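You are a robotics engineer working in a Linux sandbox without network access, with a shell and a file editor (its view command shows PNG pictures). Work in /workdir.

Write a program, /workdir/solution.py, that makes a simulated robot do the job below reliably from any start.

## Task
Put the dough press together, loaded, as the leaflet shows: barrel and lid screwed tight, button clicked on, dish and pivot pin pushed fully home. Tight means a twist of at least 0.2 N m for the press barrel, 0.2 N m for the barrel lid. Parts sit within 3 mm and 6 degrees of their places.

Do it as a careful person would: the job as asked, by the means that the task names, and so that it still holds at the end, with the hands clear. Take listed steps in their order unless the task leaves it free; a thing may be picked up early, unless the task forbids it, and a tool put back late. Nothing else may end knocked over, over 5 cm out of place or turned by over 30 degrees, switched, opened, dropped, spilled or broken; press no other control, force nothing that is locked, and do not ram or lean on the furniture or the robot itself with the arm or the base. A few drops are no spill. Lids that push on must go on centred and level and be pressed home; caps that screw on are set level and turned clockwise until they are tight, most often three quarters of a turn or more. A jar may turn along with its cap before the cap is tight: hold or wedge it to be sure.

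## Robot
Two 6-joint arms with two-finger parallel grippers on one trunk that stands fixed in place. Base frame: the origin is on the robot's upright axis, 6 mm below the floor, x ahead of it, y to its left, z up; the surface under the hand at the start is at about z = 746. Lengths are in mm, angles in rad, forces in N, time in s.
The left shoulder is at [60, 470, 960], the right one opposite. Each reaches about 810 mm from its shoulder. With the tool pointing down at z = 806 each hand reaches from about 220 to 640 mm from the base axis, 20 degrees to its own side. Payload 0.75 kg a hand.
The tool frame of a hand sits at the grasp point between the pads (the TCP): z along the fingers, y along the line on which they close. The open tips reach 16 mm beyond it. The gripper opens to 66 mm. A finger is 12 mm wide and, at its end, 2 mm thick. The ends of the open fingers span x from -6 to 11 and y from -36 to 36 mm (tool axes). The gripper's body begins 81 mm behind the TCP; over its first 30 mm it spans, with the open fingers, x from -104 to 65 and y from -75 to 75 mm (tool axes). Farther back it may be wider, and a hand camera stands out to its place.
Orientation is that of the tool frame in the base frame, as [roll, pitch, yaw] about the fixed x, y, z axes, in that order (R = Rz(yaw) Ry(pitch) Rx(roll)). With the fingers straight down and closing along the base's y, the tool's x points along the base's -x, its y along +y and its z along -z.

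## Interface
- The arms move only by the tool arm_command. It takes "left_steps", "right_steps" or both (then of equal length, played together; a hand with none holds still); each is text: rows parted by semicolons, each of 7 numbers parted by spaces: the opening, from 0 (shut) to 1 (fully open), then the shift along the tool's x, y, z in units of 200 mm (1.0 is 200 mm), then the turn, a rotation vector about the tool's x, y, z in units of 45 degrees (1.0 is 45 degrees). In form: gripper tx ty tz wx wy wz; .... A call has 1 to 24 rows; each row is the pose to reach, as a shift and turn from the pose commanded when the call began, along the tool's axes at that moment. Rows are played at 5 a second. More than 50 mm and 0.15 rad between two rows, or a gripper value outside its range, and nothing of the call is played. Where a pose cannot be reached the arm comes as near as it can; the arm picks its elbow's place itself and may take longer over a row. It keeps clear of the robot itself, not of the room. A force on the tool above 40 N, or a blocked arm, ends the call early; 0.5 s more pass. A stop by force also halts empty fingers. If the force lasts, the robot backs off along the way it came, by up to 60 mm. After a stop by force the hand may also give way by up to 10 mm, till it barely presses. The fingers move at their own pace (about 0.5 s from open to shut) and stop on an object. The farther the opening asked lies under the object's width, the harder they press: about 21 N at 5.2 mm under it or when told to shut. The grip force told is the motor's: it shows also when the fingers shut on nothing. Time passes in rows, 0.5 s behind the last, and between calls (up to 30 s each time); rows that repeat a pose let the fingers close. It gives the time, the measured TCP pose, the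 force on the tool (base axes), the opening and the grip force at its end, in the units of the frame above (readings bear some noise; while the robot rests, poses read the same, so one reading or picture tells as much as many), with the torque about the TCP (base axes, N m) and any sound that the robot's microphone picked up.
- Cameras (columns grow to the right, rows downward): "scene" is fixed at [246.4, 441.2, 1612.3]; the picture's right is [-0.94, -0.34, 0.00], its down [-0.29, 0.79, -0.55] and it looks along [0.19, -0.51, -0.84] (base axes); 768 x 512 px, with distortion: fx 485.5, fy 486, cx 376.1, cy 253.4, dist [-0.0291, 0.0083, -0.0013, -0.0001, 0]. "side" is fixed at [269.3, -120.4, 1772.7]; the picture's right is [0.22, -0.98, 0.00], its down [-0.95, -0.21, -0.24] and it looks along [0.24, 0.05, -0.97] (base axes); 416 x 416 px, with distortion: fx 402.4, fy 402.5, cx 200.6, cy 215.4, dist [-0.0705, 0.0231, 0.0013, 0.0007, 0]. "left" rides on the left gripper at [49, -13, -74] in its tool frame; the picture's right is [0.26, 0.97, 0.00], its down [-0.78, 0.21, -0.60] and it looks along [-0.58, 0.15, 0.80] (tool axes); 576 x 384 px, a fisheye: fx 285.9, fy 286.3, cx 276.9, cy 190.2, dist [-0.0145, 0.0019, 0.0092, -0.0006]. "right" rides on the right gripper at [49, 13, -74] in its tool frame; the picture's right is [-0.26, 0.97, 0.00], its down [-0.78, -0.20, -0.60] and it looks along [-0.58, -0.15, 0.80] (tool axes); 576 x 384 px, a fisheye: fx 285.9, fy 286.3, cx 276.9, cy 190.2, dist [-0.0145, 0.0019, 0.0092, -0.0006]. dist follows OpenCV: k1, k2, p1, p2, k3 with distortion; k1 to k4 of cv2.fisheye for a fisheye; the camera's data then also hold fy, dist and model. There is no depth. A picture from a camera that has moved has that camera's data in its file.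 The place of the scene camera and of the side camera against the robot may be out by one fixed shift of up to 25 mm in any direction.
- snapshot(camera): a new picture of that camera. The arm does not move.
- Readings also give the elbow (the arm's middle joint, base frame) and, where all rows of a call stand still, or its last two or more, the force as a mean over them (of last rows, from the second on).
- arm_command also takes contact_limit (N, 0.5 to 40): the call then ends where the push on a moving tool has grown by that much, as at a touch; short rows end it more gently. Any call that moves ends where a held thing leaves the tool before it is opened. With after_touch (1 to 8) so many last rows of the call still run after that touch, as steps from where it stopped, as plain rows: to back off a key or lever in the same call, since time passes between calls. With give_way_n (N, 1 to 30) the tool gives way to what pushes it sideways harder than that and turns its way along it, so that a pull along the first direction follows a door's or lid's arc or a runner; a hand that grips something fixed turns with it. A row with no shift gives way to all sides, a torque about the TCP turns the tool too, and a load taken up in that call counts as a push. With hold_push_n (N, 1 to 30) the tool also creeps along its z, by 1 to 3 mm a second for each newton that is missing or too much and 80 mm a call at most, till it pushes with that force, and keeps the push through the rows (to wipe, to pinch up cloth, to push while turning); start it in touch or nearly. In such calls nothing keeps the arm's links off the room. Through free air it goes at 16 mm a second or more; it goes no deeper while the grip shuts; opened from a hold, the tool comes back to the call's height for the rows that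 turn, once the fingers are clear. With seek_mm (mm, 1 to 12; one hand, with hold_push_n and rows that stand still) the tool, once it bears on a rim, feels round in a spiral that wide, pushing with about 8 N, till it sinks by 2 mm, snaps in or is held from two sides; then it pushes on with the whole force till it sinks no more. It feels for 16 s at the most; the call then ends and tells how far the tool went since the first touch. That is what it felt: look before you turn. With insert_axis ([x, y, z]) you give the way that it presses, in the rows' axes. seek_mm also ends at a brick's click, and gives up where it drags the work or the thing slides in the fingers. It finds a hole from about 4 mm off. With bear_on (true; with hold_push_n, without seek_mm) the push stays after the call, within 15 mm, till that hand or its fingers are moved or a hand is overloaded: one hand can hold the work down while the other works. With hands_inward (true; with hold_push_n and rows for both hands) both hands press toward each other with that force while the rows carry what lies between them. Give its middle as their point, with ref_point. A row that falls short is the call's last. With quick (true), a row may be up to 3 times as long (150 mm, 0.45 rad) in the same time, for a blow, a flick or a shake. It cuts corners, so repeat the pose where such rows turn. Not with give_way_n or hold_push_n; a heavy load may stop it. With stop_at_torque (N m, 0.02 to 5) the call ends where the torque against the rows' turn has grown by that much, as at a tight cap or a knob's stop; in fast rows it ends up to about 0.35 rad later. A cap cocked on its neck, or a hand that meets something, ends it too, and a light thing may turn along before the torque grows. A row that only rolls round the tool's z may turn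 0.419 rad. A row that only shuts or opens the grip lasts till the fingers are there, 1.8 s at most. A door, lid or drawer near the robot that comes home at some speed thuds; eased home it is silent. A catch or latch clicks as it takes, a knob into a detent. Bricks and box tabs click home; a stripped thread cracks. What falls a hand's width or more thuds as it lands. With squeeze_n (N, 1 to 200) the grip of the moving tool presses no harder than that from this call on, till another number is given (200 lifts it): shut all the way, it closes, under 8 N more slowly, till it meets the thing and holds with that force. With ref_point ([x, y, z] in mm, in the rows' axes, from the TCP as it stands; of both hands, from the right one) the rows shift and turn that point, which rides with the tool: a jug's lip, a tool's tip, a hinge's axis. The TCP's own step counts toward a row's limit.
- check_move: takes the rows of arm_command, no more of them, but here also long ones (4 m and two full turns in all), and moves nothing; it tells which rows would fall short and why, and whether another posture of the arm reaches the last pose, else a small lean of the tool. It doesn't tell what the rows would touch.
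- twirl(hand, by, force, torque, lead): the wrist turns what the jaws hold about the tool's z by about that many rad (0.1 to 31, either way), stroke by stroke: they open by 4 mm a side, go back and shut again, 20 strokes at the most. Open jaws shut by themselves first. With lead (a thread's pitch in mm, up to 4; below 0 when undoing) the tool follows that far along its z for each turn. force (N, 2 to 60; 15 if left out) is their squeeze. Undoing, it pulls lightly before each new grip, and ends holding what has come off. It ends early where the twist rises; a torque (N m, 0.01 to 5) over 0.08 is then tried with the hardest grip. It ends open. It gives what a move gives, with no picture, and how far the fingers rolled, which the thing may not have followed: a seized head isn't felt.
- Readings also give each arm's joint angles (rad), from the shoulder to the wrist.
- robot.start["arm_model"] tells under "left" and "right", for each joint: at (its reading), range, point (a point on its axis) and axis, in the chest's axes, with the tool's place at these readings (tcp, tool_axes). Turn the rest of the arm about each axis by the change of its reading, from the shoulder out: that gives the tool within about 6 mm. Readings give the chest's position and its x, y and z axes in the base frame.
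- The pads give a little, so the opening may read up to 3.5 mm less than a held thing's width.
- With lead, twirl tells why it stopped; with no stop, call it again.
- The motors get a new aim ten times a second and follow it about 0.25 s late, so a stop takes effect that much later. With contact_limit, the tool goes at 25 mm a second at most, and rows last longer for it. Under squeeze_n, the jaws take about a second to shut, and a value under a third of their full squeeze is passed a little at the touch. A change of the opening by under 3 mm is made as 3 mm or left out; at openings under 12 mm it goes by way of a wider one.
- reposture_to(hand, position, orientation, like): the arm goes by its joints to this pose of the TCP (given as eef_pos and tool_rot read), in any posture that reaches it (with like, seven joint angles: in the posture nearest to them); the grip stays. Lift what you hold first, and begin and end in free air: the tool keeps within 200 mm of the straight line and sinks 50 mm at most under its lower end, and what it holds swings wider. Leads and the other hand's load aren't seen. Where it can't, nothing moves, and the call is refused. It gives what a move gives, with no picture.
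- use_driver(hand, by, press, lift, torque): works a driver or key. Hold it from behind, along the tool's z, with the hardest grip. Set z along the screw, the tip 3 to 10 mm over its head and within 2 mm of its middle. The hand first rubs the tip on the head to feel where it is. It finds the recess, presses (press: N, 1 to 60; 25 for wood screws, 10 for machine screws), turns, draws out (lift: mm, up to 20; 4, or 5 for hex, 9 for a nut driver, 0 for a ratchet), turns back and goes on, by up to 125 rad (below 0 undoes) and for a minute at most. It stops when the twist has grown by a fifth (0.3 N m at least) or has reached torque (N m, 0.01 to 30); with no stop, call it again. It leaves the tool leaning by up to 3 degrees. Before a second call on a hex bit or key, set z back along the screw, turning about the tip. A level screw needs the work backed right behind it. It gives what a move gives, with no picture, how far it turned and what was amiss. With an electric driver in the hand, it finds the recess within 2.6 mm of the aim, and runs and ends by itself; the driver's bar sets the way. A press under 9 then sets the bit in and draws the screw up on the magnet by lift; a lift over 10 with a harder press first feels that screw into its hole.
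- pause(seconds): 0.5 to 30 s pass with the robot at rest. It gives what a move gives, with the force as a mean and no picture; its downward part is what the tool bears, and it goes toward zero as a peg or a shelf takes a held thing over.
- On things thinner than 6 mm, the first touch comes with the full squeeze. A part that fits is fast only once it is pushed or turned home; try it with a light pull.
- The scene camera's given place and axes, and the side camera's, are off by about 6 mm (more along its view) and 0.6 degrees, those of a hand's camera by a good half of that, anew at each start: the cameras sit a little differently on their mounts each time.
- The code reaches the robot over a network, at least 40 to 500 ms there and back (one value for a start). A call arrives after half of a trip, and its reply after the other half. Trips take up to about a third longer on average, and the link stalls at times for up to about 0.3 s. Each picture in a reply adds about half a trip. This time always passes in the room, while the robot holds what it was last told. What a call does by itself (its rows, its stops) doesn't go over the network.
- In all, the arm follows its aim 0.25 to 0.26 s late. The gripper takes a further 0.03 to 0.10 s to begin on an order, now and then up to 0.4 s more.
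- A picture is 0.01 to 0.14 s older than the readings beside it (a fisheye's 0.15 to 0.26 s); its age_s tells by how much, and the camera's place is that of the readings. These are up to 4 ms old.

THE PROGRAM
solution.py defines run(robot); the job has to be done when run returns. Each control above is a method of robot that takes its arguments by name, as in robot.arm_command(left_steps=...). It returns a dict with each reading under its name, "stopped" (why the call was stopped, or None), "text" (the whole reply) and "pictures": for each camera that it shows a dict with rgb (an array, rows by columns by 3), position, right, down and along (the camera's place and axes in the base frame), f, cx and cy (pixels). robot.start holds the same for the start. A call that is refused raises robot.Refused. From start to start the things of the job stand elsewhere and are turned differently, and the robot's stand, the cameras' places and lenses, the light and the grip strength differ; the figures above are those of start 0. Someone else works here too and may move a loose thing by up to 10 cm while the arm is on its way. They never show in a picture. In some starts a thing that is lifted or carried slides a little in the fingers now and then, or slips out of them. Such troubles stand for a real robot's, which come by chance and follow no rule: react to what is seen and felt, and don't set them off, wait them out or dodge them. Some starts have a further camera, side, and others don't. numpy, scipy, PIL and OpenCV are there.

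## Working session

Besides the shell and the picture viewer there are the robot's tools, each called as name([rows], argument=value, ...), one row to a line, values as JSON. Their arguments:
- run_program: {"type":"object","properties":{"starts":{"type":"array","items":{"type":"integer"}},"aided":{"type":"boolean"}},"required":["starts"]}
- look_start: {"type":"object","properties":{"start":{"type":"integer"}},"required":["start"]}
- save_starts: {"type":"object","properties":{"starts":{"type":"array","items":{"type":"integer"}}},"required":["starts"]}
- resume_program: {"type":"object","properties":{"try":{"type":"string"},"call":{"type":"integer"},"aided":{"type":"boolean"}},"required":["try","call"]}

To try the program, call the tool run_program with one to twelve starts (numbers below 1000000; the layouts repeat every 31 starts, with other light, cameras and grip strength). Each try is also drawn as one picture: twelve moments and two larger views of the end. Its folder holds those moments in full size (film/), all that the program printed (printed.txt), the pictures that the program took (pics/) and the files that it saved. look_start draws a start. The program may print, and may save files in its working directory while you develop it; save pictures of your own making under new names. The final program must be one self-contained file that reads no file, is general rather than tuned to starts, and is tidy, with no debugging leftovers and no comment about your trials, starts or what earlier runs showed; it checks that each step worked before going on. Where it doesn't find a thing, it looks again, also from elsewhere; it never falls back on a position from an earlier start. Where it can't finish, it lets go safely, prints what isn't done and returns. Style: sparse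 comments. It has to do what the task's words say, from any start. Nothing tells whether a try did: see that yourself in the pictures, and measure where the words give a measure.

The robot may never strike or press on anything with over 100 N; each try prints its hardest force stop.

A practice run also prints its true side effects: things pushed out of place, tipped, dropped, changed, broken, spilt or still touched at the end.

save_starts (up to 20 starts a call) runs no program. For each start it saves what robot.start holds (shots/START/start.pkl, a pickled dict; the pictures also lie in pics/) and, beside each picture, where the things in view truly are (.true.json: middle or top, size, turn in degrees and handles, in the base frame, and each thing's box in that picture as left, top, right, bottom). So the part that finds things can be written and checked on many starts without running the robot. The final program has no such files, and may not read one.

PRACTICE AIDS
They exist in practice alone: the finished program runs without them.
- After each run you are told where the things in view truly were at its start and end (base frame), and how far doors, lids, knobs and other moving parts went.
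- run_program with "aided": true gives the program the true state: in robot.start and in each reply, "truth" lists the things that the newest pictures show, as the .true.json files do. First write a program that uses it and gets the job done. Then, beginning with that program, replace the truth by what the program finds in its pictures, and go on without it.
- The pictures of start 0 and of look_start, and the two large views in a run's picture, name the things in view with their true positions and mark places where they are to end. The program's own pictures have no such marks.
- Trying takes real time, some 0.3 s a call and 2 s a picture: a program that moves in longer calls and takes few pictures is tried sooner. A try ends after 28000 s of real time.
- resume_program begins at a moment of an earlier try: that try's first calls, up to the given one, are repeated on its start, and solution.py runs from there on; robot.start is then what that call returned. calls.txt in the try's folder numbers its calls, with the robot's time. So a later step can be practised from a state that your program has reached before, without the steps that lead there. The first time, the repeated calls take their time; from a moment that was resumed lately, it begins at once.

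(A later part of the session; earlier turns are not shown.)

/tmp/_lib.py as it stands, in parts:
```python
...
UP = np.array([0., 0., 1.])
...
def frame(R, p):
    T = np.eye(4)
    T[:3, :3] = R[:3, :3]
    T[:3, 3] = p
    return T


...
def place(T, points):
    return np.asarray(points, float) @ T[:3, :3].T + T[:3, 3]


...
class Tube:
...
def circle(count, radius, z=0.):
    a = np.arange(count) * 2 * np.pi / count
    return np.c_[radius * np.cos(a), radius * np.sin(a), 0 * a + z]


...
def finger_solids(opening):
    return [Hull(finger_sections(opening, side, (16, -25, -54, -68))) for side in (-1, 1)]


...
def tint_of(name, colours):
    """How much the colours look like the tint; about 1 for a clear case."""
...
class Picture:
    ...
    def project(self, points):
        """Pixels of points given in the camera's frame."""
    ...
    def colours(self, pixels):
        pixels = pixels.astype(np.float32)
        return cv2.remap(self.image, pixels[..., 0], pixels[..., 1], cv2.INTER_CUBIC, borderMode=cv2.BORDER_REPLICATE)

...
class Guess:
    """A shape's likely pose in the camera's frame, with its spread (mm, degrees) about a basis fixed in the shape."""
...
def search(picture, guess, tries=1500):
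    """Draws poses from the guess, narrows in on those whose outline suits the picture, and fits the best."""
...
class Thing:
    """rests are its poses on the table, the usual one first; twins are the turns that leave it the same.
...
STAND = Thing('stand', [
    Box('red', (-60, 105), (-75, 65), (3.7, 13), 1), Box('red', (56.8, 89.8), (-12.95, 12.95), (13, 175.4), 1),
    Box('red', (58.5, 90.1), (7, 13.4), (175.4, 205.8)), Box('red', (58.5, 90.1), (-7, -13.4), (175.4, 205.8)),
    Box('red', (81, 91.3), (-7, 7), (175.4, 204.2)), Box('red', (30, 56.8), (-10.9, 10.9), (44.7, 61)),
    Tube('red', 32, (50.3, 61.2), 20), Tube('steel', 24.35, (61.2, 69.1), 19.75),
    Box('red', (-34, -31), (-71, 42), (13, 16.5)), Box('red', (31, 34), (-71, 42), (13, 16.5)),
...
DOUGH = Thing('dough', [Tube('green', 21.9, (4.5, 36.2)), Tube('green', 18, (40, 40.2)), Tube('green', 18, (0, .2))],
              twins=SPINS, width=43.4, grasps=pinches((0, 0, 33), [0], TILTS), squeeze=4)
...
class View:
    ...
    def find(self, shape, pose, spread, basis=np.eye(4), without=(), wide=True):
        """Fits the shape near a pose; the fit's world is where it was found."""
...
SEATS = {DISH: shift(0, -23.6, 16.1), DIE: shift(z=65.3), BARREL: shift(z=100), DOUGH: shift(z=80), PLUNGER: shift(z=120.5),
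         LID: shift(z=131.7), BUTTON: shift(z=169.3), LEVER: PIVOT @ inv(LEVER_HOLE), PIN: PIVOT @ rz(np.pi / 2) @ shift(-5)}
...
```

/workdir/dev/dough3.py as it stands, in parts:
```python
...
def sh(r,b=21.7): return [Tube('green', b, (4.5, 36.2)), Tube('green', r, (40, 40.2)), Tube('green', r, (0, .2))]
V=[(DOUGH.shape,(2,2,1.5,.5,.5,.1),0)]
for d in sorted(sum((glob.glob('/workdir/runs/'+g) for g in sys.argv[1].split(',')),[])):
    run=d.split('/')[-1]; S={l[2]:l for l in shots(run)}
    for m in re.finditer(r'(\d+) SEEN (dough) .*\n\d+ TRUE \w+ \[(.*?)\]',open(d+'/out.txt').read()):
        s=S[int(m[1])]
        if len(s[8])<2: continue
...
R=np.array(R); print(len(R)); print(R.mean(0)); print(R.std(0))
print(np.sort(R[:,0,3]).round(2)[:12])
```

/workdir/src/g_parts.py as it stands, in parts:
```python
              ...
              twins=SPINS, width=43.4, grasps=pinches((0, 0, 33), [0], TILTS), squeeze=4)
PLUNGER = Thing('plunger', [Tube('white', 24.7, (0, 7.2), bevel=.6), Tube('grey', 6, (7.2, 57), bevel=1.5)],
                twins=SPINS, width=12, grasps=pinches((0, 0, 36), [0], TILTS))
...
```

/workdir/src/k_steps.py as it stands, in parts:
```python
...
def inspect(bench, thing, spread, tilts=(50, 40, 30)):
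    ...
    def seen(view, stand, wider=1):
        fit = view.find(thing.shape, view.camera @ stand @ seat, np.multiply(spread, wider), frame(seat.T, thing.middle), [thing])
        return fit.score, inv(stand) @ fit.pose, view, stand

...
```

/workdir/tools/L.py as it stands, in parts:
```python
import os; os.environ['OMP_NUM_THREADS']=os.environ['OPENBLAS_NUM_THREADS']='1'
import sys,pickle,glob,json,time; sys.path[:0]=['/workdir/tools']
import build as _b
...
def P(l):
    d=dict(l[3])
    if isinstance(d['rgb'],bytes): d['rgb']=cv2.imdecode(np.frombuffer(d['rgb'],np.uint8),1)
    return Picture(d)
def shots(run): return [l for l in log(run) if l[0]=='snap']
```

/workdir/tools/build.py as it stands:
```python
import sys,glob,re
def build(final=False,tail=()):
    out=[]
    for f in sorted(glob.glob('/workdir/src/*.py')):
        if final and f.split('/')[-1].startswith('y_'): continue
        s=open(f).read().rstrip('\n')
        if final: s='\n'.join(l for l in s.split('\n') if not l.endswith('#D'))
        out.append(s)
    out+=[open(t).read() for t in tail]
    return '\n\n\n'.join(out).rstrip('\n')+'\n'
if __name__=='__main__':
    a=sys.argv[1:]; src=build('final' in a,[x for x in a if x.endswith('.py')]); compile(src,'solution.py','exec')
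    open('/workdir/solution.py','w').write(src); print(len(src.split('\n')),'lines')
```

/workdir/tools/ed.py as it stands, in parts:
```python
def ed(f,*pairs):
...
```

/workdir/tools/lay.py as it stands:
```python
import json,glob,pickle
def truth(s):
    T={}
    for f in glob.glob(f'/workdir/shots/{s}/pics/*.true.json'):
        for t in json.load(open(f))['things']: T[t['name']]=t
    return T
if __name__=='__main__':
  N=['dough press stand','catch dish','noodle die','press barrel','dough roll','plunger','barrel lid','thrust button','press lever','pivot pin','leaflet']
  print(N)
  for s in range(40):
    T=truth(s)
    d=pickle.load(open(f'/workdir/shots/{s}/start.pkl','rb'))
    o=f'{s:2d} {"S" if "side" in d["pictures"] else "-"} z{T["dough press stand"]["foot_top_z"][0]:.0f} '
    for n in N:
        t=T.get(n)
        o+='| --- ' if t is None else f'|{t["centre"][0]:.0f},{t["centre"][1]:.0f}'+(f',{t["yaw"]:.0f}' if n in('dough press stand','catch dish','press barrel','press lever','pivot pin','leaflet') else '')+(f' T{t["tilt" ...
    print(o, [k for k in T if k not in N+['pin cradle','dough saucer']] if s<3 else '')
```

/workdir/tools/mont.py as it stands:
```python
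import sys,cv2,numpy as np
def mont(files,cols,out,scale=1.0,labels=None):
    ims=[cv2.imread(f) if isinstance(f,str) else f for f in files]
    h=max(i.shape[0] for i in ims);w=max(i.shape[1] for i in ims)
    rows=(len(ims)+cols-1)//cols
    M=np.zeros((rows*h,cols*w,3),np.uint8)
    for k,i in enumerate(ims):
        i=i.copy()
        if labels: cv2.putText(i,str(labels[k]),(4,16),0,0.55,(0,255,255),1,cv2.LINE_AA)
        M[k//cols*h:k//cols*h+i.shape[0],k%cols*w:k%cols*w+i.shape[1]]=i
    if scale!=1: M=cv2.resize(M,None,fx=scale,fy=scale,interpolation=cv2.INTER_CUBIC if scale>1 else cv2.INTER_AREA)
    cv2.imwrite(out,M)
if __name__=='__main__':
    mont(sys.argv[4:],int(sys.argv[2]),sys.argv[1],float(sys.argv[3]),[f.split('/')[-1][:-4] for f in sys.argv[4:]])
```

View /workdir/runs/082_start170/pics/434_left.png

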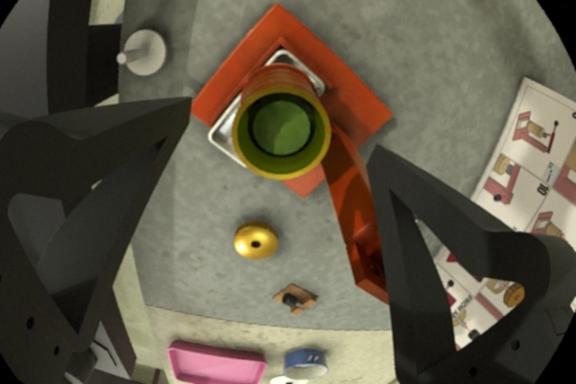

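```bash
cd /workdir; ls runs/082_start170/ | head; tail -5 runs/082_start170/out.txt; python3 - <<'E'
import re
s=open('dev/dough3.py').read()
s=s.replace("V=[(DOUGH.shape,(2,2,1.5,.5,.5,.1),0)]","V=[(DOUGH.shape,(2,2,1.5,.5,.5,.1),0),(DOUGH.shape[1:2],(2,2,1.5,.5,.5,.1),0)]")
s=s.replace("print(np.sort(R[:,0,3]).round(2)[:12])","[print(np.sort(R[:,k,3]).round(2)[:12], np.sort(norm(R[:,k,:2],axis=1))[::-1][:8]) for k in range(len(V))]")
open('dev/dough3.py','w').write(s)
E
time python3 dev/dough3.py '074*,070*,067*,062*,082_start165,082_start169,082_start171,082_start174,082_start175,082_start176'
```

```text
cp_168_place_stand.pkl
cp_207_slide_dish_in.pkl
cp_232_seat_die.pkl
cp_359_screw_barrel_on.pkl
log.pkl
out.txt
pics
printed.txt
solution.py
382 glide left [392.1   46.29 961.76] miss [0.74 1.   1.87] [ 0.01 -0.31  0.21] F [-0.1  0.3 -3.1] [-0.22 -0.04  0.  ] w 61.40 
382 TRUE dough [ 2.3 -1.  99. ] yaw -93 tilt 0 [ 79. 119.]
383 travel left [384.86  65.46 955.31] q [-0.91  0.68  0.91  0.07  1.7   0.66] vias 0 miss [-1.35  0.02 -0.11] w 66.00 
384   fit ['stand'] score 0.90 n 317 moved [0.21 0.42 0.27] [ 0.32 -0.11  0.33]
384   fit ['dough'] score 0.44 n 51 moved [ 0.76 -1.67  0.37] [-0.05  0.09  0.  ]
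56
[[-0.32 -0.17  0.71  0.77  1.97]
 [-0.27  0.12  0.58  0.33  1.9 ]]
[[0.47 0.43 0.55 0.09 0.85]
 [1.97 2.31 0.59 0.16 0.91]]
[0.55 0.58 0.59 0.62 0.63 0.65 0.67 0.68 0.68 0.68 0.68 0.69] [1.73 1.46 1.29 1.16 1.15 1.14 1.03 1.03]
[0.   0.1  0.16 0.16 0.18 0.18 0.18 0.18 0.2  0.21 0.22 0.22] [5.44 5.27 5.15 5.13 4.54 4.5  4.48 4.47]
real	0m9.563s
user	0m8.626s
sys	0m0.722s
```

```bash
cd /workdir; cat > dev/dough4.py <<'E'
import sys,re; sys.path.insert(0,'/workdir/tools')
from L import *
order=list(SEATS); t=DOUGH; seat=SEATS[t]; R=[]
sp=(2,2,1.5,.5,.5,.1)
V=[DOUGH.shape,[Tube('grey',18,(40,40.2))],[Tube('grey', 21.9, (4.5, 36.2)),Tube('grey',18,(40,40.2))]]
for d in sorted(sum((glob.glob('/workdir/runs/'+g) for g in sys.argv[1].split(',')),[])):
    run=d.split('/')[-1]
    try: S={l[2]:l for l in shots(run)}
    except Exception as e: print(run,e); continue
    txt=open(d+'/out.txt').read()
    ms=[(int(m[1]),m[3]) for m in re.finditer(r'(\d+) SEEN (dough) .*\n\d+ TRUE \w+ \[(.*?)\]',txt)]
    if '170' in run: ms=[(384,'2.3 -1 99')]; print(sorted(S)[-3:])
    for n,tr in ms:
        if n not in S: continue
        s=S[n]
        if len(s[8])<2: continue
        true=np.array(tr.split(),float); row=[]
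        for shape in V:
            st=s[8][0]['pose']; hand=[(finger_solids(s[5]),inv(s[6]))]
            bl=hand+[(STAND.shape,st)]+[(o.shape,st@SEATS[o]) for o in order[:order.index(t)]]
            f=search(P(s),Guess(shape,st@seat,sp,frame(seat.T,t.middle),bl)); o=place(inv(st)@f.pose,t.middle); row.append([*(o-true),f.score,norm(o[:2])])
        R.append(row)
        if '082' in run: print(run,np.array(row)[:,3])
R=np.array(R); print(len(R)); print(R.mean(0)); print(R.std(0))
[print(np.sort(R[:,k,3]).round(2)[:12], np.sort(norm(R[:,k,:2],axis=1))[::-1][:8]) for k in range(len(V))]
E
python3 dev/dough4.py '074*,070*,067*,062*,082*'
```

```text
082_start165 [0.68 1.   0.92]
082_start165 [0.73 1.   0.99]
082_start166 [0.73 1.   0.95]
082_start167 [0.75 1.   0.95]
082_start169 [0.63 1.   0.9 ]
[290, 294, 358]
082_start171 [0.7 1.  1. ]
082_start171 [0.69 1.   0.96]
082_start172 [0.88 1.   0.97]
082_start172 [0.78 1.   0.97]
082_start174 [0.71 1.   0.95]
082_start175 [0.65 1.   0.99]
082_start175 [0.68 1.   1.  ]
082_start176 [0.71 1.   0.98]
60
[[-0.33 -0.15  0.67  0.77  1.93]
 [-0.28 -0.13  0.48  1.    1.88]
 [-0.32 -0.14  0.64  0.95  1.94]]
[[0.47 0.44 0.55 0.09 0.86]
 [0.46 0.44 0.57 0.   0.84]
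 [0.47 0.43 0.54 0.05 0.86]]
[0.55 0.58 0.59 0.62 0.63 0.65 0.67 0.68 0.68 0.68 0.68 0.69] [1.73 1.46 1.29 1.23 1.16 1.15 1.14 1.03]
[1. 1. 1. 1. 1. 1. 1. 1. 1. 1. 1. 1.] [1.97 1.35 1.18 1.15 1.05 1.04 1.02 1.01]
[0.67 0.86 0.87 0.88 0.89 0.9  0.91 0.91 0.92 0.92 0.92 0.92] [1.86 1.43 1.35 1.14 1.14 1.09 1.03 0.97]
```

```bash
cd /workdir; cat > dev/dough5.py <<'E'
import sys,re; sys.path.insert(0,'/workdir/tools')
from L import *
order=list(SEATS); t=DOUGH; seat=SEATS[t]; R=[]; G=[]
for d in sorted(sum((glob.glob('/workdir/runs/'+g) for g in sys.argv[1].split(',')),[])):
    run=d.split('/')[-1]; S={l[2]:l for l in shots(run)}
    txt=open(d+'/out.txt').read()
    for m in re.finditer(r'(\d+) SEEN (dough|die) .*\n\d+ TRUE \w+ \[(.*?)\]',txt):
        n=int(m[1])
        if n not in S or len(S[n][8])<2: continue
        s=S[n]; st=s[8][0]['pose']; hand=[(finger_solids(s[5]),inv(s[6]))]; p=P(s)
        bl=hand+[(STAND.shape,st)]
        f=search(p,Guess([Tube('grey',18,(40,40.2))],st@seat,(2,2,1.5,.5,.5,.1),frame(seat.T,t.middle),bl))
        g=np.median(tint_of('green',p.colours(p.project(place(st@seat,circle(8,8)+40*UP))[None])))
        (R if m[2]=='dough' else G).append((f.score,g))
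R,G=np.array(R),np.array(G)
print('dough',np.sort(R,0)[[0,1,2,-1]].T); print('none',np.sort(G,0)[[0,len(G)//4,len(G)//2,-3,-2,-1]].T)
E
python3 dev/dough5.py '074*,070*,067*,062*,082*'
```

```text
dough [[0.85 0.86 0.88 1.  ]
 [0.79 0.81 0.84 1.5 ]]
none [[ 0.17  0.31  0.37  0.52  0.54  0.54]
 [-1.91 -0.04  0.04  0.21  0.22  0.25]]
```

```bash
cd /workdir; cat tools/ed.py; python3 - <<'E'
import sys; sys.path.insert(0,'tools')
from ed import ed
ed('g_', """PLUNGER = Thing('plunger',""", """DOUGH_TOP = [Tube('grey', 18, (40, 40.2))]  # all that shows of it in the barrel's shade
PLUNGER = Thing('plunger',""")
ed('k_', """        fit = view.find(thing.shape, view.camera @ stand @ seat, np.multiply(spread, wider), frame(seat.T, thing.middle), [thing])
""", """        shape = DOUGH_TOP if thing is DOUGH else thing.shape
        fit = view.find(shape, view.camera @ stand @ seat, np.multiply(spread, wider), frame(seat.T, thing.middle), [thing])
""")
E
cat src/b_solids.py src/c_hand.py
```

```text
def ed(f,*pairs):
    p='/workdir/'+(f if '/' in f else __import__('glob').glob('/workdir/src/'+f+'*')[0][9:]); s=open(p).read()
    for a,b in zip(pairs[::2],pairs[1::2]):
        if isinstance(a,tuple):
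            i=s.index(a[0]); j=s.index(a[1],i) if a[1] else len(s); s=s[:i]+b+s[j:]
        else:
            assert s.count(a)==1,(f,s.count(a),a); s=s.replace(a,b)
    open(p,'w').write(s)
# ---------------------------------------------------------------- solids
# edges(eye, step) gives points on visible edges, with tangents and outward directions.
# hit(eye, rays, shrink) gives the ray parameter of the first hit; gap(points) a distance.

class Box:
    def __init__(self, tint, x, y, z, bevel=0., trim=0.):
        self.tint, self.bevel, self.trim = tint, bevel, trim
        self.ends = np.array([sorted(x), sorted(y), sorted(z)], float).T

    def edges(self, eye, step):
        out = []
        for a, i, j in itertools.product(range(3), (0, 1), (0, 1)):
            u, v = (a + 1) % 3, (a + 2) % 3
            away, along = np.zeros(3), np.eye(3)[a]
            away[u], away[v] = 2 * i - 1, 2 * j - 1
            corner = self.ends[0] + along * self.trim
            corner[u], corner[v] = self.ends[i, u], self.ends[j, v]
            facing = ((eye - corner) * away > 0).sum()
            length = self.ends[1, a] - self.ends[0, a] - 2 * self.trim
            if facing == 0 or length <= 0:
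                continue
            if self.bevel:
                graze = unit(np.cross(along, eye - corner))
                graze = unit(away) if facing == 2 else graze * np.sign(graze @ away)
                corner = corner + self.bevel * (graze - away)
            n = max(1, int(length / step))
            points = corner + np.outer((np.arange(n) + .5) / n * length, along)
            out.append((points, np.tile(along, (n, 1)), np.tile(away, (n, 1))))
        return out

    def hit(self, eye, rays, shrink):
        a, b = (self.ends[0] + shrink - eye) / rays, (self.ends[1] - shrink - eye) / rays
        near, far = np.minimum(a, b).max(1), np.maximum(a, b).min(1)
        return np.where((near < far) & (near > 0), near, np.inf)

    def gap(self, points):
        d = np.maximum(self.ends[0] - points, points - self.ends[1])
        return norm(np.maximum(d, 0), axis=-1) + np.minimum(d.max(-1), 0)


class Tube:
    def __init__(self, tint, radius, z, bore=0., bevel=0.):
        self.tint, self.radius, self.z, self.bore, self.bevel = tint, radius, z, bore, bevel

    def edges(self, eye, step):
        out = []
        for radius, side in ((self.radius, 1), (self.bore, -1))[:1 + (self.bore > 0)]:
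            n = max(12, int(2 * np.pi * radius / step))
            a = np.arange(n) * 2 * np.pi / n
            radial, along = np.c_[np.cos(a), np.sin(a), 0 * a], np.c_[-np.sin(a), np.cos(a), 0 * a]
            for z, up in zip(self.z, (-1, 1)):
                points, away = radial * radius + UP * z, radial * side + UP * up
                wall, face = ((eye - points) * radial).sum(1) * side > 0, (eye[2] - z) * up > 0
                if self.bevel and side > 0:
                    graze = unit(np.cross(along, eye - points))
                    graze *= np.sign((graze * away).sum(1))[:, None]
                    points = points + self.bevel * (np.where((wall & face)[:, None], unit(away), graze) - away)
                out.append((points[wall | face], along[wall | face], away[wall | face]))
        reach, n = norm(eye[:2]), int((self.z[1] - self.z[0] - 2 * self.bevel) / step)
        if reach > 1.05 * self.radius and n > 0:
            heights = np.linspace(self.z[0] + self.bevel, self.z[1] - self.bevel, 2 * n + 1)[1::2]
            for side in (-1, 1):
                a = np.arctan2(eye[1], eye[0]) + side * np.arccos(self.radius / reach)
                radial = np.tile([np.cos(a), np.sin(a), 0], (n, 1))
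                out.append((radial * self.radius + np.outer(heights, UP), np.tile(UP, (n, 1)), radial))
        return out

    def hit(self, eye, rays, shrink):
        square = rays[:, 0] ** 2 + rays[:, 1] ** 2 + 1e-12
        middle = -(rays[:, :2] @ eye[:2]) / square

        def span(radius):
            half = np.sqrt(np.maximum(middle ** 2 - (eye[:2] @ eye[:2] - radius ** 2) / square, 0))
            return middle - half, middle + half

        a, b = (self.z[0] + shrink - eye[2]) / rays[:, 2], (self.z[1] - shrink - eye[2]) / rays[:, 2]
        near, far = span(self.radius - shrink)
        near, far = np.maximum(np.minimum(a, b), near), np.minimum(np.maximum(a, b), far)
        if self.bore:
            a, b = span(self.bore + shrink)
            near = np.where((near > a) & (near < b), b, near)
        return np.where((near < far) & (near > 0), near, np.inf)

    def gap(self, points):
        a = np.hypot(points[..., 0], points[..., 1]) - self.radius
        b = np.maximum(self.z[0] - points[..., 2], points[..., 2] - self.z[1])
        return np.hypot(np.maximum(a, 0), np.maximum(b, 0)) + np.minimum(np.maximum(a, b), 0)


class Ball:
    def __init__(self, tint, radius, middle):
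        self.tint, self.radius, self.middle = tint, radius, np.array(middle, float)

    def edges(self, eye, step):
        view, ratio = unit(eye - self.middle), min(self.radius / norm(eye - self.middle), .9)
        across, n = unit(np.cross(view, [.1, .9, .2])), max(12, int(2 * np.pi * self.radius / step))
        a = np.arange(n) * 2 * np.pi / n
        radial = np.outer(np.cos(a), across) + np.outer(np.sin(a), np.cross(view, across))
        away = radial * np.sqrt(1 - ratio ** 2) + view * ratio
        return [(self.middle + away * self.radius, np.cross(view, radial), away)]

    def hit(self, eye, rays, shrink):
        eye, square = eye - self.middle, (rays ** 2).sum(1)
        middle = -(rays @ eye) / square
        half = middle ** 2 - (eye @ eye - (self.radius - shrink) ** 2) / square
        return np.where((half > 0) & (middle > 0), middle - np.sqrt(np.maximum(half, 0)), np.inf)

    def gap(self, points):
        return norm(points - self.middle, axis=-1) - self.radius


class Holes:
    """Round dark marks on the plane z = 0."""
    tint = 'hole'

    def __init__(self, radius, middles=((0, 0, 0),)):
        self.radius, self.middles = radius, np.array(middles, float)

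    def edges(self, eye, step):
        if unit(eye)[2] < .2:
            return []
        n = max(4, int(12 * self.radius / step))
        a = np.tile(np.arange(n) * 2 * np.pi / n, len(self.middles))
        radial, along = np.c_[np.cos(a), np.sin(a), 0 * a], np.c_[-np.sin(a), np.cos(a), 0 * a]
        return [(np.repeat(self.middles, n, 0) + radial * self.radius, along, radial)]

    def hit(self, eye, rays, shrink):
        return np.full(len(rays), np.inf)

    def gap(self, points):
        return np.full(points.shape[:-1], np.inf)


class Hull:
    """A convex solid that only hides or obstructs."""
    tint = 'none'

    def __init__(self, corners):
        self.planes = np.unique(ConvexHull(corners).equations.round(4), axis=0)

    def edges(self, eye, step):
        return []

    def hit(self, eye, rays, shrink):
        slope = rays @ self.planes[:, :3].T
        t = -(self.planes[:, :3] @ eye + self.planes[:, 3] + shrink) / slope
        near, far = np.where(slope < 0, t, 0).max(1), np.where(slope > 0, t, np.inf).min(1)
        return np.where(near < far, near, np.inf)

    def gap(self, points):
        return (points @ self.planes[:, :3].T + self.planes[:, 3]).max(-1)


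class Wire:
    """A lone straight edge."""

    def __init__(self, tint, start, end, away):
        self.tint, self.start, self.end, self.away = tint, np.array(start, float), np.array(end, float), away

    def edges(self, eye, step):
        n = max(4, int(norm(self.end - self.start) / step))
        points = np.linspace(self.start, self.end, n)
        return [(points, np.tile(unit(self.end - self.start), (n, 1)), np.tile(self.away, (n, 1)))]

    hit, gap = Holes.hit, Holes.gap


class Rim:
    """A level, rounded rectangular edge; side 1 has its face inside, side -1 outside."""

    def __init__(self, tint, half, corner, z, side=1, up=1):
        self.tint, self.side, self.up, self.inner, self.corner, self.z = tint, side, up, np.array(half) - corner, corner, z

    def edges(self, eye, step):
        out = []
        for quarter in range(4):
            (a, b), R = self.inner[::1 - 2 * (quarter % 2)], rz(quarter * np.pi / 2)[:3, :3].T
            n, m = int(2 * b / step) + 1, int(1.6 * self.corner / step) + 1
            angle = np.r_[np.zeros(n), (np.arange(m) + .5) / m * np.pi / 2]
            radial = np.c_[np.cos(angle), np.sin(angle), 0 * angle]
            middle = np.c_[0 * angle + a, np.r_[np.linspace(-b, b, n), np.full(m, b)], 0 * angle + self.z]
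            out.append(((middle + radial * self.corner) @ R, np.cross(UP, radial) @ R, (radial * self.side + UP * self.up) @ R))
        return out

    hit, gap = Holes.hit, Holes.gap


class Placed:
    def __init__(self, solid, at):
        self.solid, self.tint, self.at, self.back = solid, solid.tint, at, inv(at)

    def edges(self, eye, step):
        R = self.at[:3, :3].T
        return [(place(self.at, points), along @ R, away @ R)
                for points, along, away in self.solid.edges(place(self.back, eye), step)]

    def hit(self, eye, rays, shrink):
        return self.solid.hit(place(self.back, eye), rays @ self.back[:3, :3].T, shrink)

    def gap(self, points):
        return self.solid.gap(place(self.back, points))


def placed(shape, at):
    return [Placed(solid, at) for solid in shape]


def circle(count, radius, z=0.):
    a = np.arange(count) * 2 * np.pi / count
    return np.c_[radius * np.cos(a), radius * np.sin(a), 0 * a + z]


def hits(shape, eye, rays, shrink=0.):
    with np.errstate(all='ignore'):
        return np.array([solid.hit(eye, rays, shrink) for solid in shape])
# ---------------------------------------------------------------- the hand

# Cross-sections of a finger in the tool frame: z, x from, x to, y from, y to (y beyond its pad).
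FINGER = np.array([(16, -1.1, 8.3, 0, 2.5), (-25, -15.7, 17, 3.8, 19.7), (-54, -27, 27, 7, 28), (-81, -27, 27, 7, 30)])
FINGER_EDGES = [((-1.8, .06, 14), (-23.9, 6.1, -48), (-1, 0, 0)), ((.8, -.13, 16), (6.4, -.13, 16), (0, 0, 1)),
                ((7.51, 4.67, -28), (10.04, 6.13, -41.5), (-1, 0, 0)), ((11.6, 6.47, -44.3), (17.9, 7.4, -51.1), (-1, 0, 0)),
                ((4, 7.52, -55.44), (16, 7.52, -55.44), (0, 0, 1)), ((9.17, 3.74, 13), (16.92, 19.66, -25), (1, 1, 0))]
PALM = [((-25, 30), (-75, 75), (-105, -81)), ((-110, -25), (-25, 25), (-145, -81)),
        ((30, 65), (-28, 28), (-100, -70)), ((-33, 33), (-30, 30), (-220, -105))]
OPEN = 66.
PAD = shift(3.6, 0, 11)


def finger_sections(opening, side, heights):
    x0, x1, y0, y1 = (np.interp(-np.array(heights), -FINGER[:, 0], FINGER[:, i]) for i in range(1, 5))
    return np.concatenate([np.c_[x, side * (y + opening / 2), heights] for x in (x0, (x0 + x1) / 2, x1) for y in (y0, y1)])


def finger_edges(opening):
    return [Wire('dark', *((np.array(ends) + [0, opening / 2, 0]) * [1, side, 1]), np.array(away) * [1, side, 1])
            for *ends, away in FINGER_EDGES for side in (-1, 1)]


@functools.lru_cache(64)
def finger_solids(opening):
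    return [Hull(finger_sections(opening, side, (16, -25, -54, -68))) for side in (-1, 1)]


def box_points(ends, pitch=20):
    grid = np.array(list(itertools.product(*(np.linspace(a, b, 2 + int((b - a) / pitch)) for a, b in ends))))
    return grid[((grid == grid.min(0)) | (grid == grid.max(0))).any(1)]


PALM_POINTS = np.concatenate([box_points(ends) for ends in PALM])


@functools.lru_cache(64)
def finger_points(opening, tips=True):
    heights = (16, 8, 0, -10, -22, -36, -52, -66)[0 if tips else 3:]
    return np.concatenate([finger_sections(opening, side, heights) for side in (-1, 1)])
```

```bash
cd /workdir; cat src/e_arm.py; cat dev/t_run.py; grep -n "TROUBLE\|LOCATE plunger\|TRUE plunger" runs/082_start166/out.txt | head -30
```

```text
# ---------------------------------------------------------------- one arm

LOWEST = np.array([-3, -1.75, .36, -3, -1.78, -3])
HIGHEST = np.array([3, 1.218, 3, 3, 2.14, 3])
FLANGE = shift(199.7) @ ry(np.pi / 2)
# Rough masses along the arm: the link that carries each, its place there, its weight in N.
WEIGHTS = ((1, (30, 0, 150), 8), (2, (150, 0, 0), 9), (3, (0, 0, 0), 3), (5, (75, 0, 8), 8))
AT_PADS = [(5, (211, 0, 0), 1)]
DEAD_BAND = np.array([2.1, 6.8, 5.8, 2.7, 2.9, 2.7])
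SAG, SLACK = np.array([0, -2.53, 0, -13, -7, 0]), np.array([0, -1.8, -5.9, 0, 0, 0])
GIVE = np.array([5.7, 3.7, 3, 12, 12, 0])


def aimed(point, azimuth, tilt, roll=0.):
    """A tool pose that points down, then leans by tilt to point along the azimuth."""
    return frame(rz(azimuth) @ ry(np.pi - tilt) @ rz(roll), point)


class Arm:
    """Joint vectors are in the motors' terms; poses are true ones, as far as calibrated."""

    def __init__(self, robot, side):
        self.robot, self.side, self.sign = robot, side, 1 if side == 'right' else -1
        self.shoulder = np.array([60, -470. * self.sign, 960])
        self.errors = np.zeros(16)
        self.held = self.hold = self.grasp = self.haven = self.seat = None
        self.opening, self.burden, self.heard, self.stops = OPEN, 0, '', []
        self.take(robot.start)
        self.order = self.aim = self.q
        self.sense, self.bias, self.free, self.adrift = np.zeros(6), np.zeros((2, 6)), True, True
        self.picture = Picture(robot.start['pictures'][side])
        self.mount = inv(self.links(self.q)[-1]) @ self.picture.pose

    def links(self, q):
        chain = [frame(rz(q[0]), self.shoulder)]
        for step in (ry(q[1]), frame(ry(q[2] - np.pi / 2), (59.55, 0, 300)), frame(rx(q[3]), (300, 0, 0)),
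                     ry(q[4]), rx(q[5]), FLANGE):
            chain.append(chain[-1] @ step)
        return chain

    def loads(self, q, weights=WEIGHTS, pull=-UP):
        """The torque of the weights on each joint in N m."""
        chain, (x, y, z), torque = np.array(self.links(q)), pull, np.zeros(6)
        across = chain[range(6), :3, (2, 1, 1, 0, 1, 0)] @ np.array([(0, z, -y), (-z, 0, x), (y, -x, 0)])
        for link, spot, weight in weights:
            torque[:link + 1] += weight / 1000 * ((place(chain[link], spot) - chain[:link + 1, :3, 3]) * across[:link + 1]).sum(1)
        return torque

    def bend(self, q, errors):
        return .01 * (errors[:6] + np.r_[0, errors[6:10], 0] * self.loads(q))

    def tool(self, q=None, errors=None):
        q, errors = self.q if q is None else q, self.errors if errors is None else errors
        return self.links(q + self.bend(q, errors))[-1] @ twist(errors[10:] * TWIST_UNITS)

    def camera(self, q=None):
        return self.tool(q) @ self.mount

    def inverse(self, poses, flip=1):
        """Joint angles for poses of the ideal arm, elbow up; not numbers beyond its reach."""
        wrist = poses[..., :3, 3] - 199.7 * poses[..., :3, 2] - self.shoulder
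        x, y, z = wrist[..., 0], wrist[..., 1], wrist[..., 2]
        upper, offset = np.hypot(59.55, 300), np.arctan2(59.55, 300)
        cosine = (x * x + y * y + z * z - upper ** 2 - 300 ** 2) / (600 * upper)
        elbow, waist = np.arccos(np.where(abs(cosine) < 1, cosine, np.nan)), np.arctan2(y, x)
        pitch = np.arctan2(np.hypot(x, y), z) - np.arctan2(300 * np.sin(elbow), upper + 300 * cosine) - offset
        M = flip * ry(np.pi / 2 - pitch - elbow - offset) @ rz(-waist) @ poses @ ry(-np.pi / 2)
        return np.stack([waist, pitch, elbow + offset, np.arctan2(M[..., 1, 0], -M[..., 2, 0]),
                         flip * np.arccos(np.clip(flip * M[..., 0, 0], -1, 1)), np.arctan2(M[..., 0, 1], M[..., 0, 2])], -1)

    def solve(self, pose):
        """Joint angles that bring the true tool to the pose; None where that cannot be."""
        q = self.inverse(pose @ inv(twist(self.errors[10:] * TWIST_UNITS)))
        q = q - self.bend(q - .01 * self.errors[:6], self.errors)
        return q if ((q > LOWEST) & (q < HIGHEST)).all() and q[4] > .2 else None

    def reach(self, pose):
        q = self.solve(pose)
        if q is None:
            raise Trouble(f'a pose is beyond the {self.side} arm')
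        return q

    def stuck_at(self, tools):
        """How often the arm was stopped near each tool pose."""
        return sum(norm((tools - stop) * [2, 2, 2, 1 / 80], axis=(-2, -1)) < 1 for stop in self.stops)

    def bearing(self, point):
        return np.arctan2(point[1] - self.shoulder[1], point[0] - self.shoulder[0])

    def take(self, reply):
        def reading(name):
            return np.array(reply[f'{self.side}_{name}'], float)

        q = np.delete(reading('joint angles'), 2) * [self.sign, 1, 1, self.sign, 1, self.sign]
        finer = self.inverse(frame(Rotation.from_euler('xyz', reading('tool_rot')).as_matrix(), reading('eef_pos')), np.sign(q[4]))
        self.q = finer if abs(finer - q).max() < .003 else q
        self.width, self.torque = float(reading('gripper_width')), -reading('moment') @ self.links(q)[-1][:3, 2]
        self.heard += reply.get('heard') or ''
        self.force = reading('contact_force')
        self.moment = reading('moment')  #D
        self.reply = reply  #D

    def restart(self, q):
        """Goes to the joint angles by an absolute order, on which the relative rows then build."""
        pose = self.links(q)[-1]
        like = np.insert(q * [self.sign, 1, 1, self.sign, 1, self.sign], 2, 0)
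        self.take(self.robot.reposture_to(hand=self.side, position=pose[:3, 3].tolist(), like=like.tolist(),
                                          orientation=Rotation.from_matrix(pose[:3, :3]).as_euler('xyz').tolist()))
        self.order, self.aim, self.sense, self.free, self.adrift = q, self.q, np.zeros(6), True, False

    def recover(self):
        """A stop leaves the standing order unknown; this sets it anew."""
        if self.adrift:
            self.restart(self.q + self.lag(self.q, np.zeros(6)))

    def send(self, orders, **options):
        """Plays joint orders as rows, adding rows in between where they lie too far apart."""
        rows, last = [], self.order
        for order in orders:
            for count in itertools.count(1):
                poses = [self.links(q)[-1] for q in np.linspace(last, order, count + 1)]
                steps = np.array([untwist(inv(a) @ b) for a, b in zip(poses, poses[1:])])
                if norm(steps[:, :3], axis=1).max() < 47 and norm(steps[:, 3:], axis=1).max() < .145:
                    break
            rows += zip(np.linspace(last, order, count + 1)[1:], poses[1:])
            last = order
        for start in range(0, len(rows), 24):
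            part, origin = rows[start:start + 24], inv(self.links(self.order)[-1])
            table = [np.r_[self.opening / OPEN, untwist(origin @ pose) / np.repeat([200, np.pi / 4], 3)] for _, pose in part]
            text = ';'.join(' '.join(f'{value:.6f}' for value in row) for row in table)
            before = self.q  #D
            reply = self.robot.arm_command(**{self.side + '_steps': text}, **options)
            self.take(reply)
            self.order = part[-1][0]
            LOG.append(('move', self.side, before, np.array([o for o, _ in part]), self.q, {k: v for k, v in reply.items() if k != 'pictures'}))  #D
            if reply['stopped'] or 'out of reach' in reply['text']:
                note('STOP', sound(reply))  #D
                for arm in (self, self.partner):
                    arm.take(reply)
                    arm.order, arm.aim, arm.free, arm.adrift = arm.q, arm.q, True, True
                if not reply['stopped'] or 'force' in reply['stopped']:
                    self.stops.append(self.tool())
                raise Stopped(f'the {self.side} arm stopped: {reply["stopped"] or "out of reach"}')

    def lag(self, q, sense):
        """How far each joint stays behind its order, for the sense in which it last moved."""
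        loads, extra = self.loads(q), self.burden * self.loads(q, AT_PADS)
        band = DEAD_BAND + [0, 1.41 * abs(loads[1] + extra[1]), 0, 0, 0, 0]
        learnt = (self.bias[0] * (1 - sense) + self.bias[1] * (1 + sense)) / 2
        return (band * sense + SAG * loads - GIVE * extra + SLACK) / 1000 + learnt

    def follow(self, path, learn=0., push=0 * UP, **options):
        """Runs through joint vectors, leading each joint by its lag and for a push in N; in free air it learns from what is left."""
        orders, last = [], self.q if self.free else self.aim
        for q in path:
            moves = abs(q - last) > np.array([.6, 2, 1.5, 1.5, 1.5, 2]) / 1000
            self.sense = np.where(moves, np.sign(q - last), self.sense)
            last = np.where(moves, q, last)
            orders.append(np.minimum(q + self.lag(q, self.sense) + GIVE * self.loads(q, AT_PADS, push) / 1000, HIGHEST))
        self.aim, self.free = path[-1], learn > 0
        self.send(orders + orders[-1:], **options)
        share = np.array([self.sense <= 0, self.sense >= 0]) * .7 + .3
        self.bias = np.clip(self.bias + learn * share * np.clip(self.aim - self.q, -.01, .01), -.02, .02)

    def line(self, start, end, pace):
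        """Joint vectors along a straight line, pace mm apart; None where it leaves the reach."""
        length = max(norm(end[:3, 3] - start[:3, 3]), 100 * norm(untwist(inv(start) @ end)[3:]))
        path = [self.solve(between(start, end, t)) for t in np.linspace(0, 1, 2 + int(length / pace))[1:]]
        return None if any(q is None for q in path) or abs(np.diff([self.aim] + path, axis=0)).max() > 1 else path

    def glide(self, pose, pace=8, learn=0., push=0 * UP):
        """Goes straight to the pose, and tells by how much the tool misses it."""
        path = self.line(self.tool(self.q if self.free else self.aim), pose, pace)
        if path is None:
            raise Trouble(f'a pose is beyond the {self.side} arm')
        self.follow(path, learn, push)
        miss = self.tool()[:3, 3] - pose[:3, 3]
        note('glide', self.side, pose[:3, 3], 'miss', miss, deg(untwist(self.tool() @ inv(pose))[3:]), 'F', self.force, self.moment, 'w', self.width, sound(self.reply))  #D
        return miss

    def jab(self, by, rows):
        """Darts by the shift for so many rows, and back."""
        self.follow([self.reach(moved(self.tool(self.aim), by))] * rows + [self.aim])

    def settle(self, pose, pace=4):
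        """Glides to a pose in free air, and corrects what is left."""
        for _ in range(3):
            if norm(self.glide(pose, pace, .6)) < 1.8:
                break

    def grip(self, opening, squeeze=200):
        self.opening = opening
        self.send([self.order] * (3 if opening else 5 if squeeze > 30 else 12), squeeze_n=squeeze)
        note('grip', self.side, opening, self.width, self.reply[self.side + '_finger_force'], sound(self.reply))  #D

    def relax(self):
        """Takes back whatever the arm pushes or pulls with."""
        self.aim, self.free, self.burden = self.q, True, 0
        self.send([self.q + self.lag(self.q, self.sense * .6)])
import glob as _g
_run, _attempt, _Bench = run, attempt, Bench


def attempt(bench, step, *more):
    _attempt(bench, step, *more)
    bench.left.send([bench.left.order])
    names = lambda d: {t.name: p for t, p in d.items()}
    arms = [{k: v for k, v in vars(a).items() if k not in ('robot', 'reply', 'partner', 'held', 'picture')} for a in bench.arms]
    rest = {k: v for k, v in vars(bench).items() if k not in ('robot', 'arms', 'left', 'right', 'loose', 'fitted', 'calibration')}
    t = bench.left.reply['t']
    pickle.dump(dict(step=step.__name__, calls=CALLS[0], key=np.r_[bench.left.q, bench.right.q], t=t, arms=arms, loose=names(bench.loose), fitted=names(bench.fitted), rest=rest,
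                     state=bench.calibration.state, cov=bench.calibration.covariance) | dict(rest=rest | dict(ground=(bench.ground.solid.ends, bench.ground.at))), open(f'cp_{CALLS[0]}_{step.__name__}.pkl', 'wb'))
    note('CHECKPOINT', step.__name__, t, 'cpu', time.process_time()); save_log()


def run(robot):
    global Bench, wake
    robot = Counting(robot)
    if robot.start['t'] > 1:
        robot.start.setdefault('pictures', {})
        for s in ('left', 'right'):
            robot.start['pictures'][s] = pickle.load(open('/workdir/shots/0/start.pkl', 'rb'))['pictures'][s]
        bench = _Bench(robot); key = np.r_[bench.left.q, bench.right.q]
        cp = min((pickle.load(open(f, 'rb')) for f in _g.glob('/workdir/runs/*/cp_*.pkl') if open(f, 'rb').read(1)), key=lambda c: 100 * abs(c['key'] - key).max() + abs(c['t'] - robot.start['t']))
        note('RESUME', cp['step'], cp['t'], robot.start['t'], abs(cp['key'] - key).max() * 1000)
        by = {t.name: t for t in NAMES}; CALLS[0] = cp['calls']
        for a, d in zip(bench.arms, cp['arms']):
            vars(a).update(d); a.adrift = True
        cp['rest'].pop('either_end', 0); vars(bench).update(cp['rest']); bench.ground = Placed(Box('none', *bench.ground[0].T), bench.ground[1])
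        bench.loose, bench.fitted = ({by[k]: v for k, v in cp[w].items()} for w in ('loose', 'fitted'))
        bench.calibration.state, bench.calibration.covariance = cp['state'], cp['cov']
        Bench, wake = lambda robot: bench, lambda bench: None
        for name in list(STEPS):
            if STEPS.pop(name).__name__ == cp['step']: break
    try:
        _run(robot)
    except Exception as e:
        import traceback; note(traceback.format_exc()); print('FAILED', repr(e))
    if TRUTH:
        robot.snapshot(camera='scene'); note('FINAL'); tell(STAND, *SEATS)
    save_log()
190:53 LOCATE plunger [452.58  93.01] merit 0.56 score 0.85 others [0.19 0.14]
372:174 TROUBLE Stopped('the right arm stopped: stopped in row 6 (right hand): the held thing left the tool; the commanded pose is now the measured one') seat_die>lower>fetch>pick>glide>follow>send
431:211 LOCATE plunger [462.21 118.53] merit 0.59 score 0.86 others []
643:369 TROUBLE Stopped('the left arm stopped: stopped in row 6 (left hand): the held thing left the tool; the commanded pose is now the measured one') insert_plunger>lower>line_up>travel>follow>send
700:404 LOCATE plunger [421.09  34.4 ] merit 0.22 score 0.47 others [0.16 0.16]
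705:408 LOCATE plunger [190.27  -1.7 ] merit 0.16 score 0.24 others [0.22 0.15]
711:413 LOCATE plunger [188.35   1.66] merit 0.16 score 0.24 others [0.22 0.15]
717:418 LOCATE plunger [189.87   1.6 ] merit 0.16 score 0.22 others [0.22 0.15]
722:422 TROUBLE Trouble('the plunger is not to be seen') take_stock>look_around>locate
778:458 LOCATE plunger [ 196.44 -377.54] merit 0.17 score 0.25 others [0.16 0.16]
779:458 LOCATE plunger [ 196.34 -408.16] merit 0.16 score 0.25 others [0.17 0.16]
780:458 LOCATE plunger [ 196.92 -361.04] merit 0.16 score 0.26 others [0.17 0.16]
781:458 LOCATE plunger [ 196.34 -413.74] merit 0.15 score 0.24 others [0.17 0.16]
782:458 TROUBLE Trouble('the plunger is not to be seen') take_stock>look_around>locate
838:494 LOCATE plunger [513.62  -9.18] merit 0.24 score 0.39 others [0.19 0.17]
845:500 LOCATE plunger [190.73 -73.44] merit 0.19 score 0.31 others [0.24 0.17]
851:505 LOCATE plunger [186.96 100.45] merit 0.17 score 0.24 others [0.24 0.19]
857:510 LOCATE plunger [185.28 175.89] merit 0.16 score 0.24 others [0.24 0.19]
862:514 TROUBLE Trouble('the plunger is not to be seen') take_stock>look_around>locate
917:548 LOCATE plunger [ 564.65 -398.61] merit 0.18 score 0.25 others [0.16 0.15]
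923:553 LOCATE plunger [190.92 -27.87] merit 0.16 score 0.23 others [0.18 0.15]
928:557 LOCATE plunger [ 568.32 -200.75] merit 0.15 score 0.25 others [0.18 0.16]
933:561 LOCATE plunger [188.14 -10.93] merit 0.14 score 0.20 others [0.18 0.16]
938:565 TROUBLE Trouble('the plunger is not to be seen') take_stock>look_around>locate
994:600 LOCATE plunger [ 565.01 -397.31] merit 0.19 score 0.26 others [0.17 0.14]
1000:605 LOCATE plunger [ 195.34 -305.94] merit 0.17 score 0.29 others [0.19 0.14]
1005:609 LOCATE plunger [ 195.5  -370.46] merit 0.14 score 0.20 others [0.19 0.17]
1006:609 LOCATE plunger [ 194.57 -276.2 ] merit 0.13 score 0.17 others [0.19 0.17]
1011:613 TROUBLE Trouble('the plunger is not to be seen') take_stock>look_around>locate
1021:617 TRUE plunger [ 40.4 125.2  16. ] yaw 173 tilt 112 [-26.  58.]
```

```bash
cd /workdir; python3 dev/drops.py 2>&1 | cut -c1-150 | tail -48
```

```text
15 lever up 69 moved 1 tilt 2>2 | 21 barrel up 62 moved 33 tilt 90>90 | 24 lid up 142 moved 48 tilt 1>0 | 28 dish up 65 moved 7 tilt 0>0 | 33 die up 6
6.9 [691.0, -68.0, 778.0] left [301.5, 150.2, 1040.3]
518.3 [702.0, 23.0, 778.0] right [665.8, -84.0, 837.4]
```

```bash
cd /workdir; python3 dev/drops.py 2>&1 | head -1 | tr '|' '\n' | awk '{print $2,$4,$6,$8}' | sort | tr '\n' ';'; echo; ls runs/082_start166 runs/082_start166/film; cat dev/plan_all.py | head -40; cat dev/shifted.py
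```

```text
Counter({'press 12, dish': 'noodle;barrel 123 19 0>0;barrel 210 139 180>90;barrel 62 33 90>90;barrel 72 13 90>90;barrel 84 101 90>90;die 115 84 0>0;die 54 3 0>0;die 63 1 0>0;die 63 10 0>0;die 64 1 0>0;die 67 1 0>0;dish 54 4 0>0;dish 60 1 0>0;dish 65 7 0>0;dish 66 3 0>0;dish 68 2 0>0;dish 72 8 0>0;lever 167 118 2>2;lever 167 2 2>2;lever 63 1 2>2;lever 64 1 2>2;lever 65 19 2>90;lever 66 3 2>2;lever 67 2 2>2;lever 68 1 2>2;lever 69 1 2>2;lever 72 1 2>2;lever 73 3 2>2;lever 74 2 2>2;lid 142 48 1>0;lid 61 5 0>0;lid 64 7 0>0;lid 75 1 0>0;plunger 133 20 0>0;plunger 217 134 0>112;plunger 78 1 0>0;plunger 79 10 0>0;plunger 86 20 0>0;plunger 87 1 0>0;roll 162 94 0>0;
runs/082_start166:
calls.txt
cp_132_place_stand.pkl
cp_167_slide_dish_in.pkl
cp_234_seat_die.pkl
cp_332_screw_barrel_on.pkl
cp_359_load_dough.pkl
film
film.png
log.pkl
out.txt
pics
printed.txt
solution.py

runs/082_start166/film:
00_0s.png
01_43s.png
02_100s.png
03_151s.png
04_211s.png
05_294s.png
06_458s.png
07_635s.png
08_798s.png
09_966s.png
10_1194s.png
11_1259s.png
import sys; sys.path.insert(0,'/workdir/dev')
from fake import *
import io,traceback
from multiprocessing import Pool
def brief(text):
    out=[]
    for l in text.split('\n'):
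        w=l.split()
        if 'ASIDE' in l: out.append('~'+w[2][:3])
        if 'DRAW' in l: out.append('<'+w[2][:3])
        if 'FETCH' in l: out.append('%s(%s%.0f %.1f)'%(w[2][:3],w[3][0],float(w[5]),float(w[9])))
        if 'PLAN' in l: out.append('T' if "('tow'" in w[4:5][0:1]+[''] or (w[4:] and 'tow' in w[4]) else 'S' if w[4:] else '.')
    return ' '.join(out)
def one(n):
    o=io.StringIO(); b=fake(n,o); t=time.time(); t1=t
    try:
        for a in b.arms: a.restart(a.solve(aimed((340,-440*a.sign,1060),0,0)))
        for s in list(STEPS.values())[:1 if os.environ.get('S') else None]:
            s(b)
            if s is place_stand:
                t1=time.time()
                if n>92:
                    g=np.random.default_rng(n); b.calibration.state[32:]+=g.normal(size=4)*[7,7,0,5]
        r='ok'
    except Trouble as e: r=str(e)+' @'+where(e)
    if os.environ.get('V'): print('\n'.join(l for l in o.getvalue().split('\n') if any(k in l for k in ('PLAN','ASIDE','DRAW','FETCH','hand'))))
    print(n,r,'%.0f+%.0fs sim %.0f'%(t1-t,time.time()-t1,CLOCK[0]),np.r_[b.stand[:2,3],deg(heading(b.stand))].round().astype(int),brief(o.getvalue()),flush=True)
    return None if r=='ok' else top(b,f'{n} {r}')
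A=[int(a) for a in sys.argv[1:]] or range(31)
if len(A)==1: I=[one(A[0])]
else:
    with Pool(2) as p: I=p.map(one,A,1)
I=[i for i in I if i is not None]
if I: mont(I[:9],3,'/workdir/v/m.png')
import sys; sys.path.insert(0,'/workdir/dev')
from fake import *
import io,traceback
from multiprocessing import Pool
BEFORE={DISH:'place_stand',DIE:'slide_dish_in',BARREL:'seat_die',PLUNGER:'load_dough',LID:'insert_plunger',BUTTON:'screw_lid_on',LEVER:'click_button_on'}
STEP={DISH:slide_dish_in,DIE:seat_die,BARREL:screw_barrel_on,PLUNGER:insert_plunger,LID:screw_lid_on,BUTTON:click_button_on,LEVER:lay_lever_in}
RUNS=sorted(d.split('/')[-1] for g in ('060*','061*','054*') for d in glob.glob('/workdir/runs/'+g))
TH=[t for t in BEFORE if t.name in os.environ.get('T',t.name)]
def one(n):
    r=np.random.default_rng(n); thing=TH[n%len(TH)]; run=RUNS[r.integers(len(RUNS))]
    o=io.StringIO(); b=from_cp(run+'/cp_*_'+BEFORE[thing],o); WRONG[0]=False
    for a in b.arms: a.q=a.aim=a.order=a.solve(aimed((340,-440*a.sign,1060),0,0))
    for _ in range(300):
        an=r.uniform(0,7); d=r.uniform(40,100)*np.array([np.cos(an),np.sin(an),0]); p=moved(b.loose[thing],d); P=place(p,thing.points)
        if min(footprint_gap(t,q,P).min() for t,q in b.poses([thing]).items())>8 and P[:,0].min()>190 and b.ground.gap(P).max()<45 and np.hypot(*p[:2,3])<680: break
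    b.loose[thing]=p; t=time.time(); im=top(b,f'{n} {thing.name}')
    try:
        for k in range(3):
            try: STEP[thing](b); res='ok'+'+'*k; break
            except Trouble as e:
                if k==2: raise
                back_off(b); b.whim=next(b.whims)
    except Trouble as e: res=str(e)+' @'+where(e)
    if res!='ok' or os.environ.get('V'): print(n,run,thing.name,p[:2,3].round(),res,'%.0fs'%(time.time()-t),flush=True)
    if os.environ.get('V'): print('\n'.join(l for l in o.getvalue().split('\n') if any(k in l for k in ('PLAN','ASIDE','DRAW','FETCH','hand'))))
    return None if res[:2]=='ok' else im
A=[int(a) for a in sys.argv[1:]]
if len(A)==1: I=[one(A[0])]
else:
    with Pool(2) as p: I=p.map(one,A,1)
I=[i for i in I if i is not None]; print(len(I),'of',len(A),'failed')
if I: mont(I[:9],3,'/workdir/v/m.png')
```

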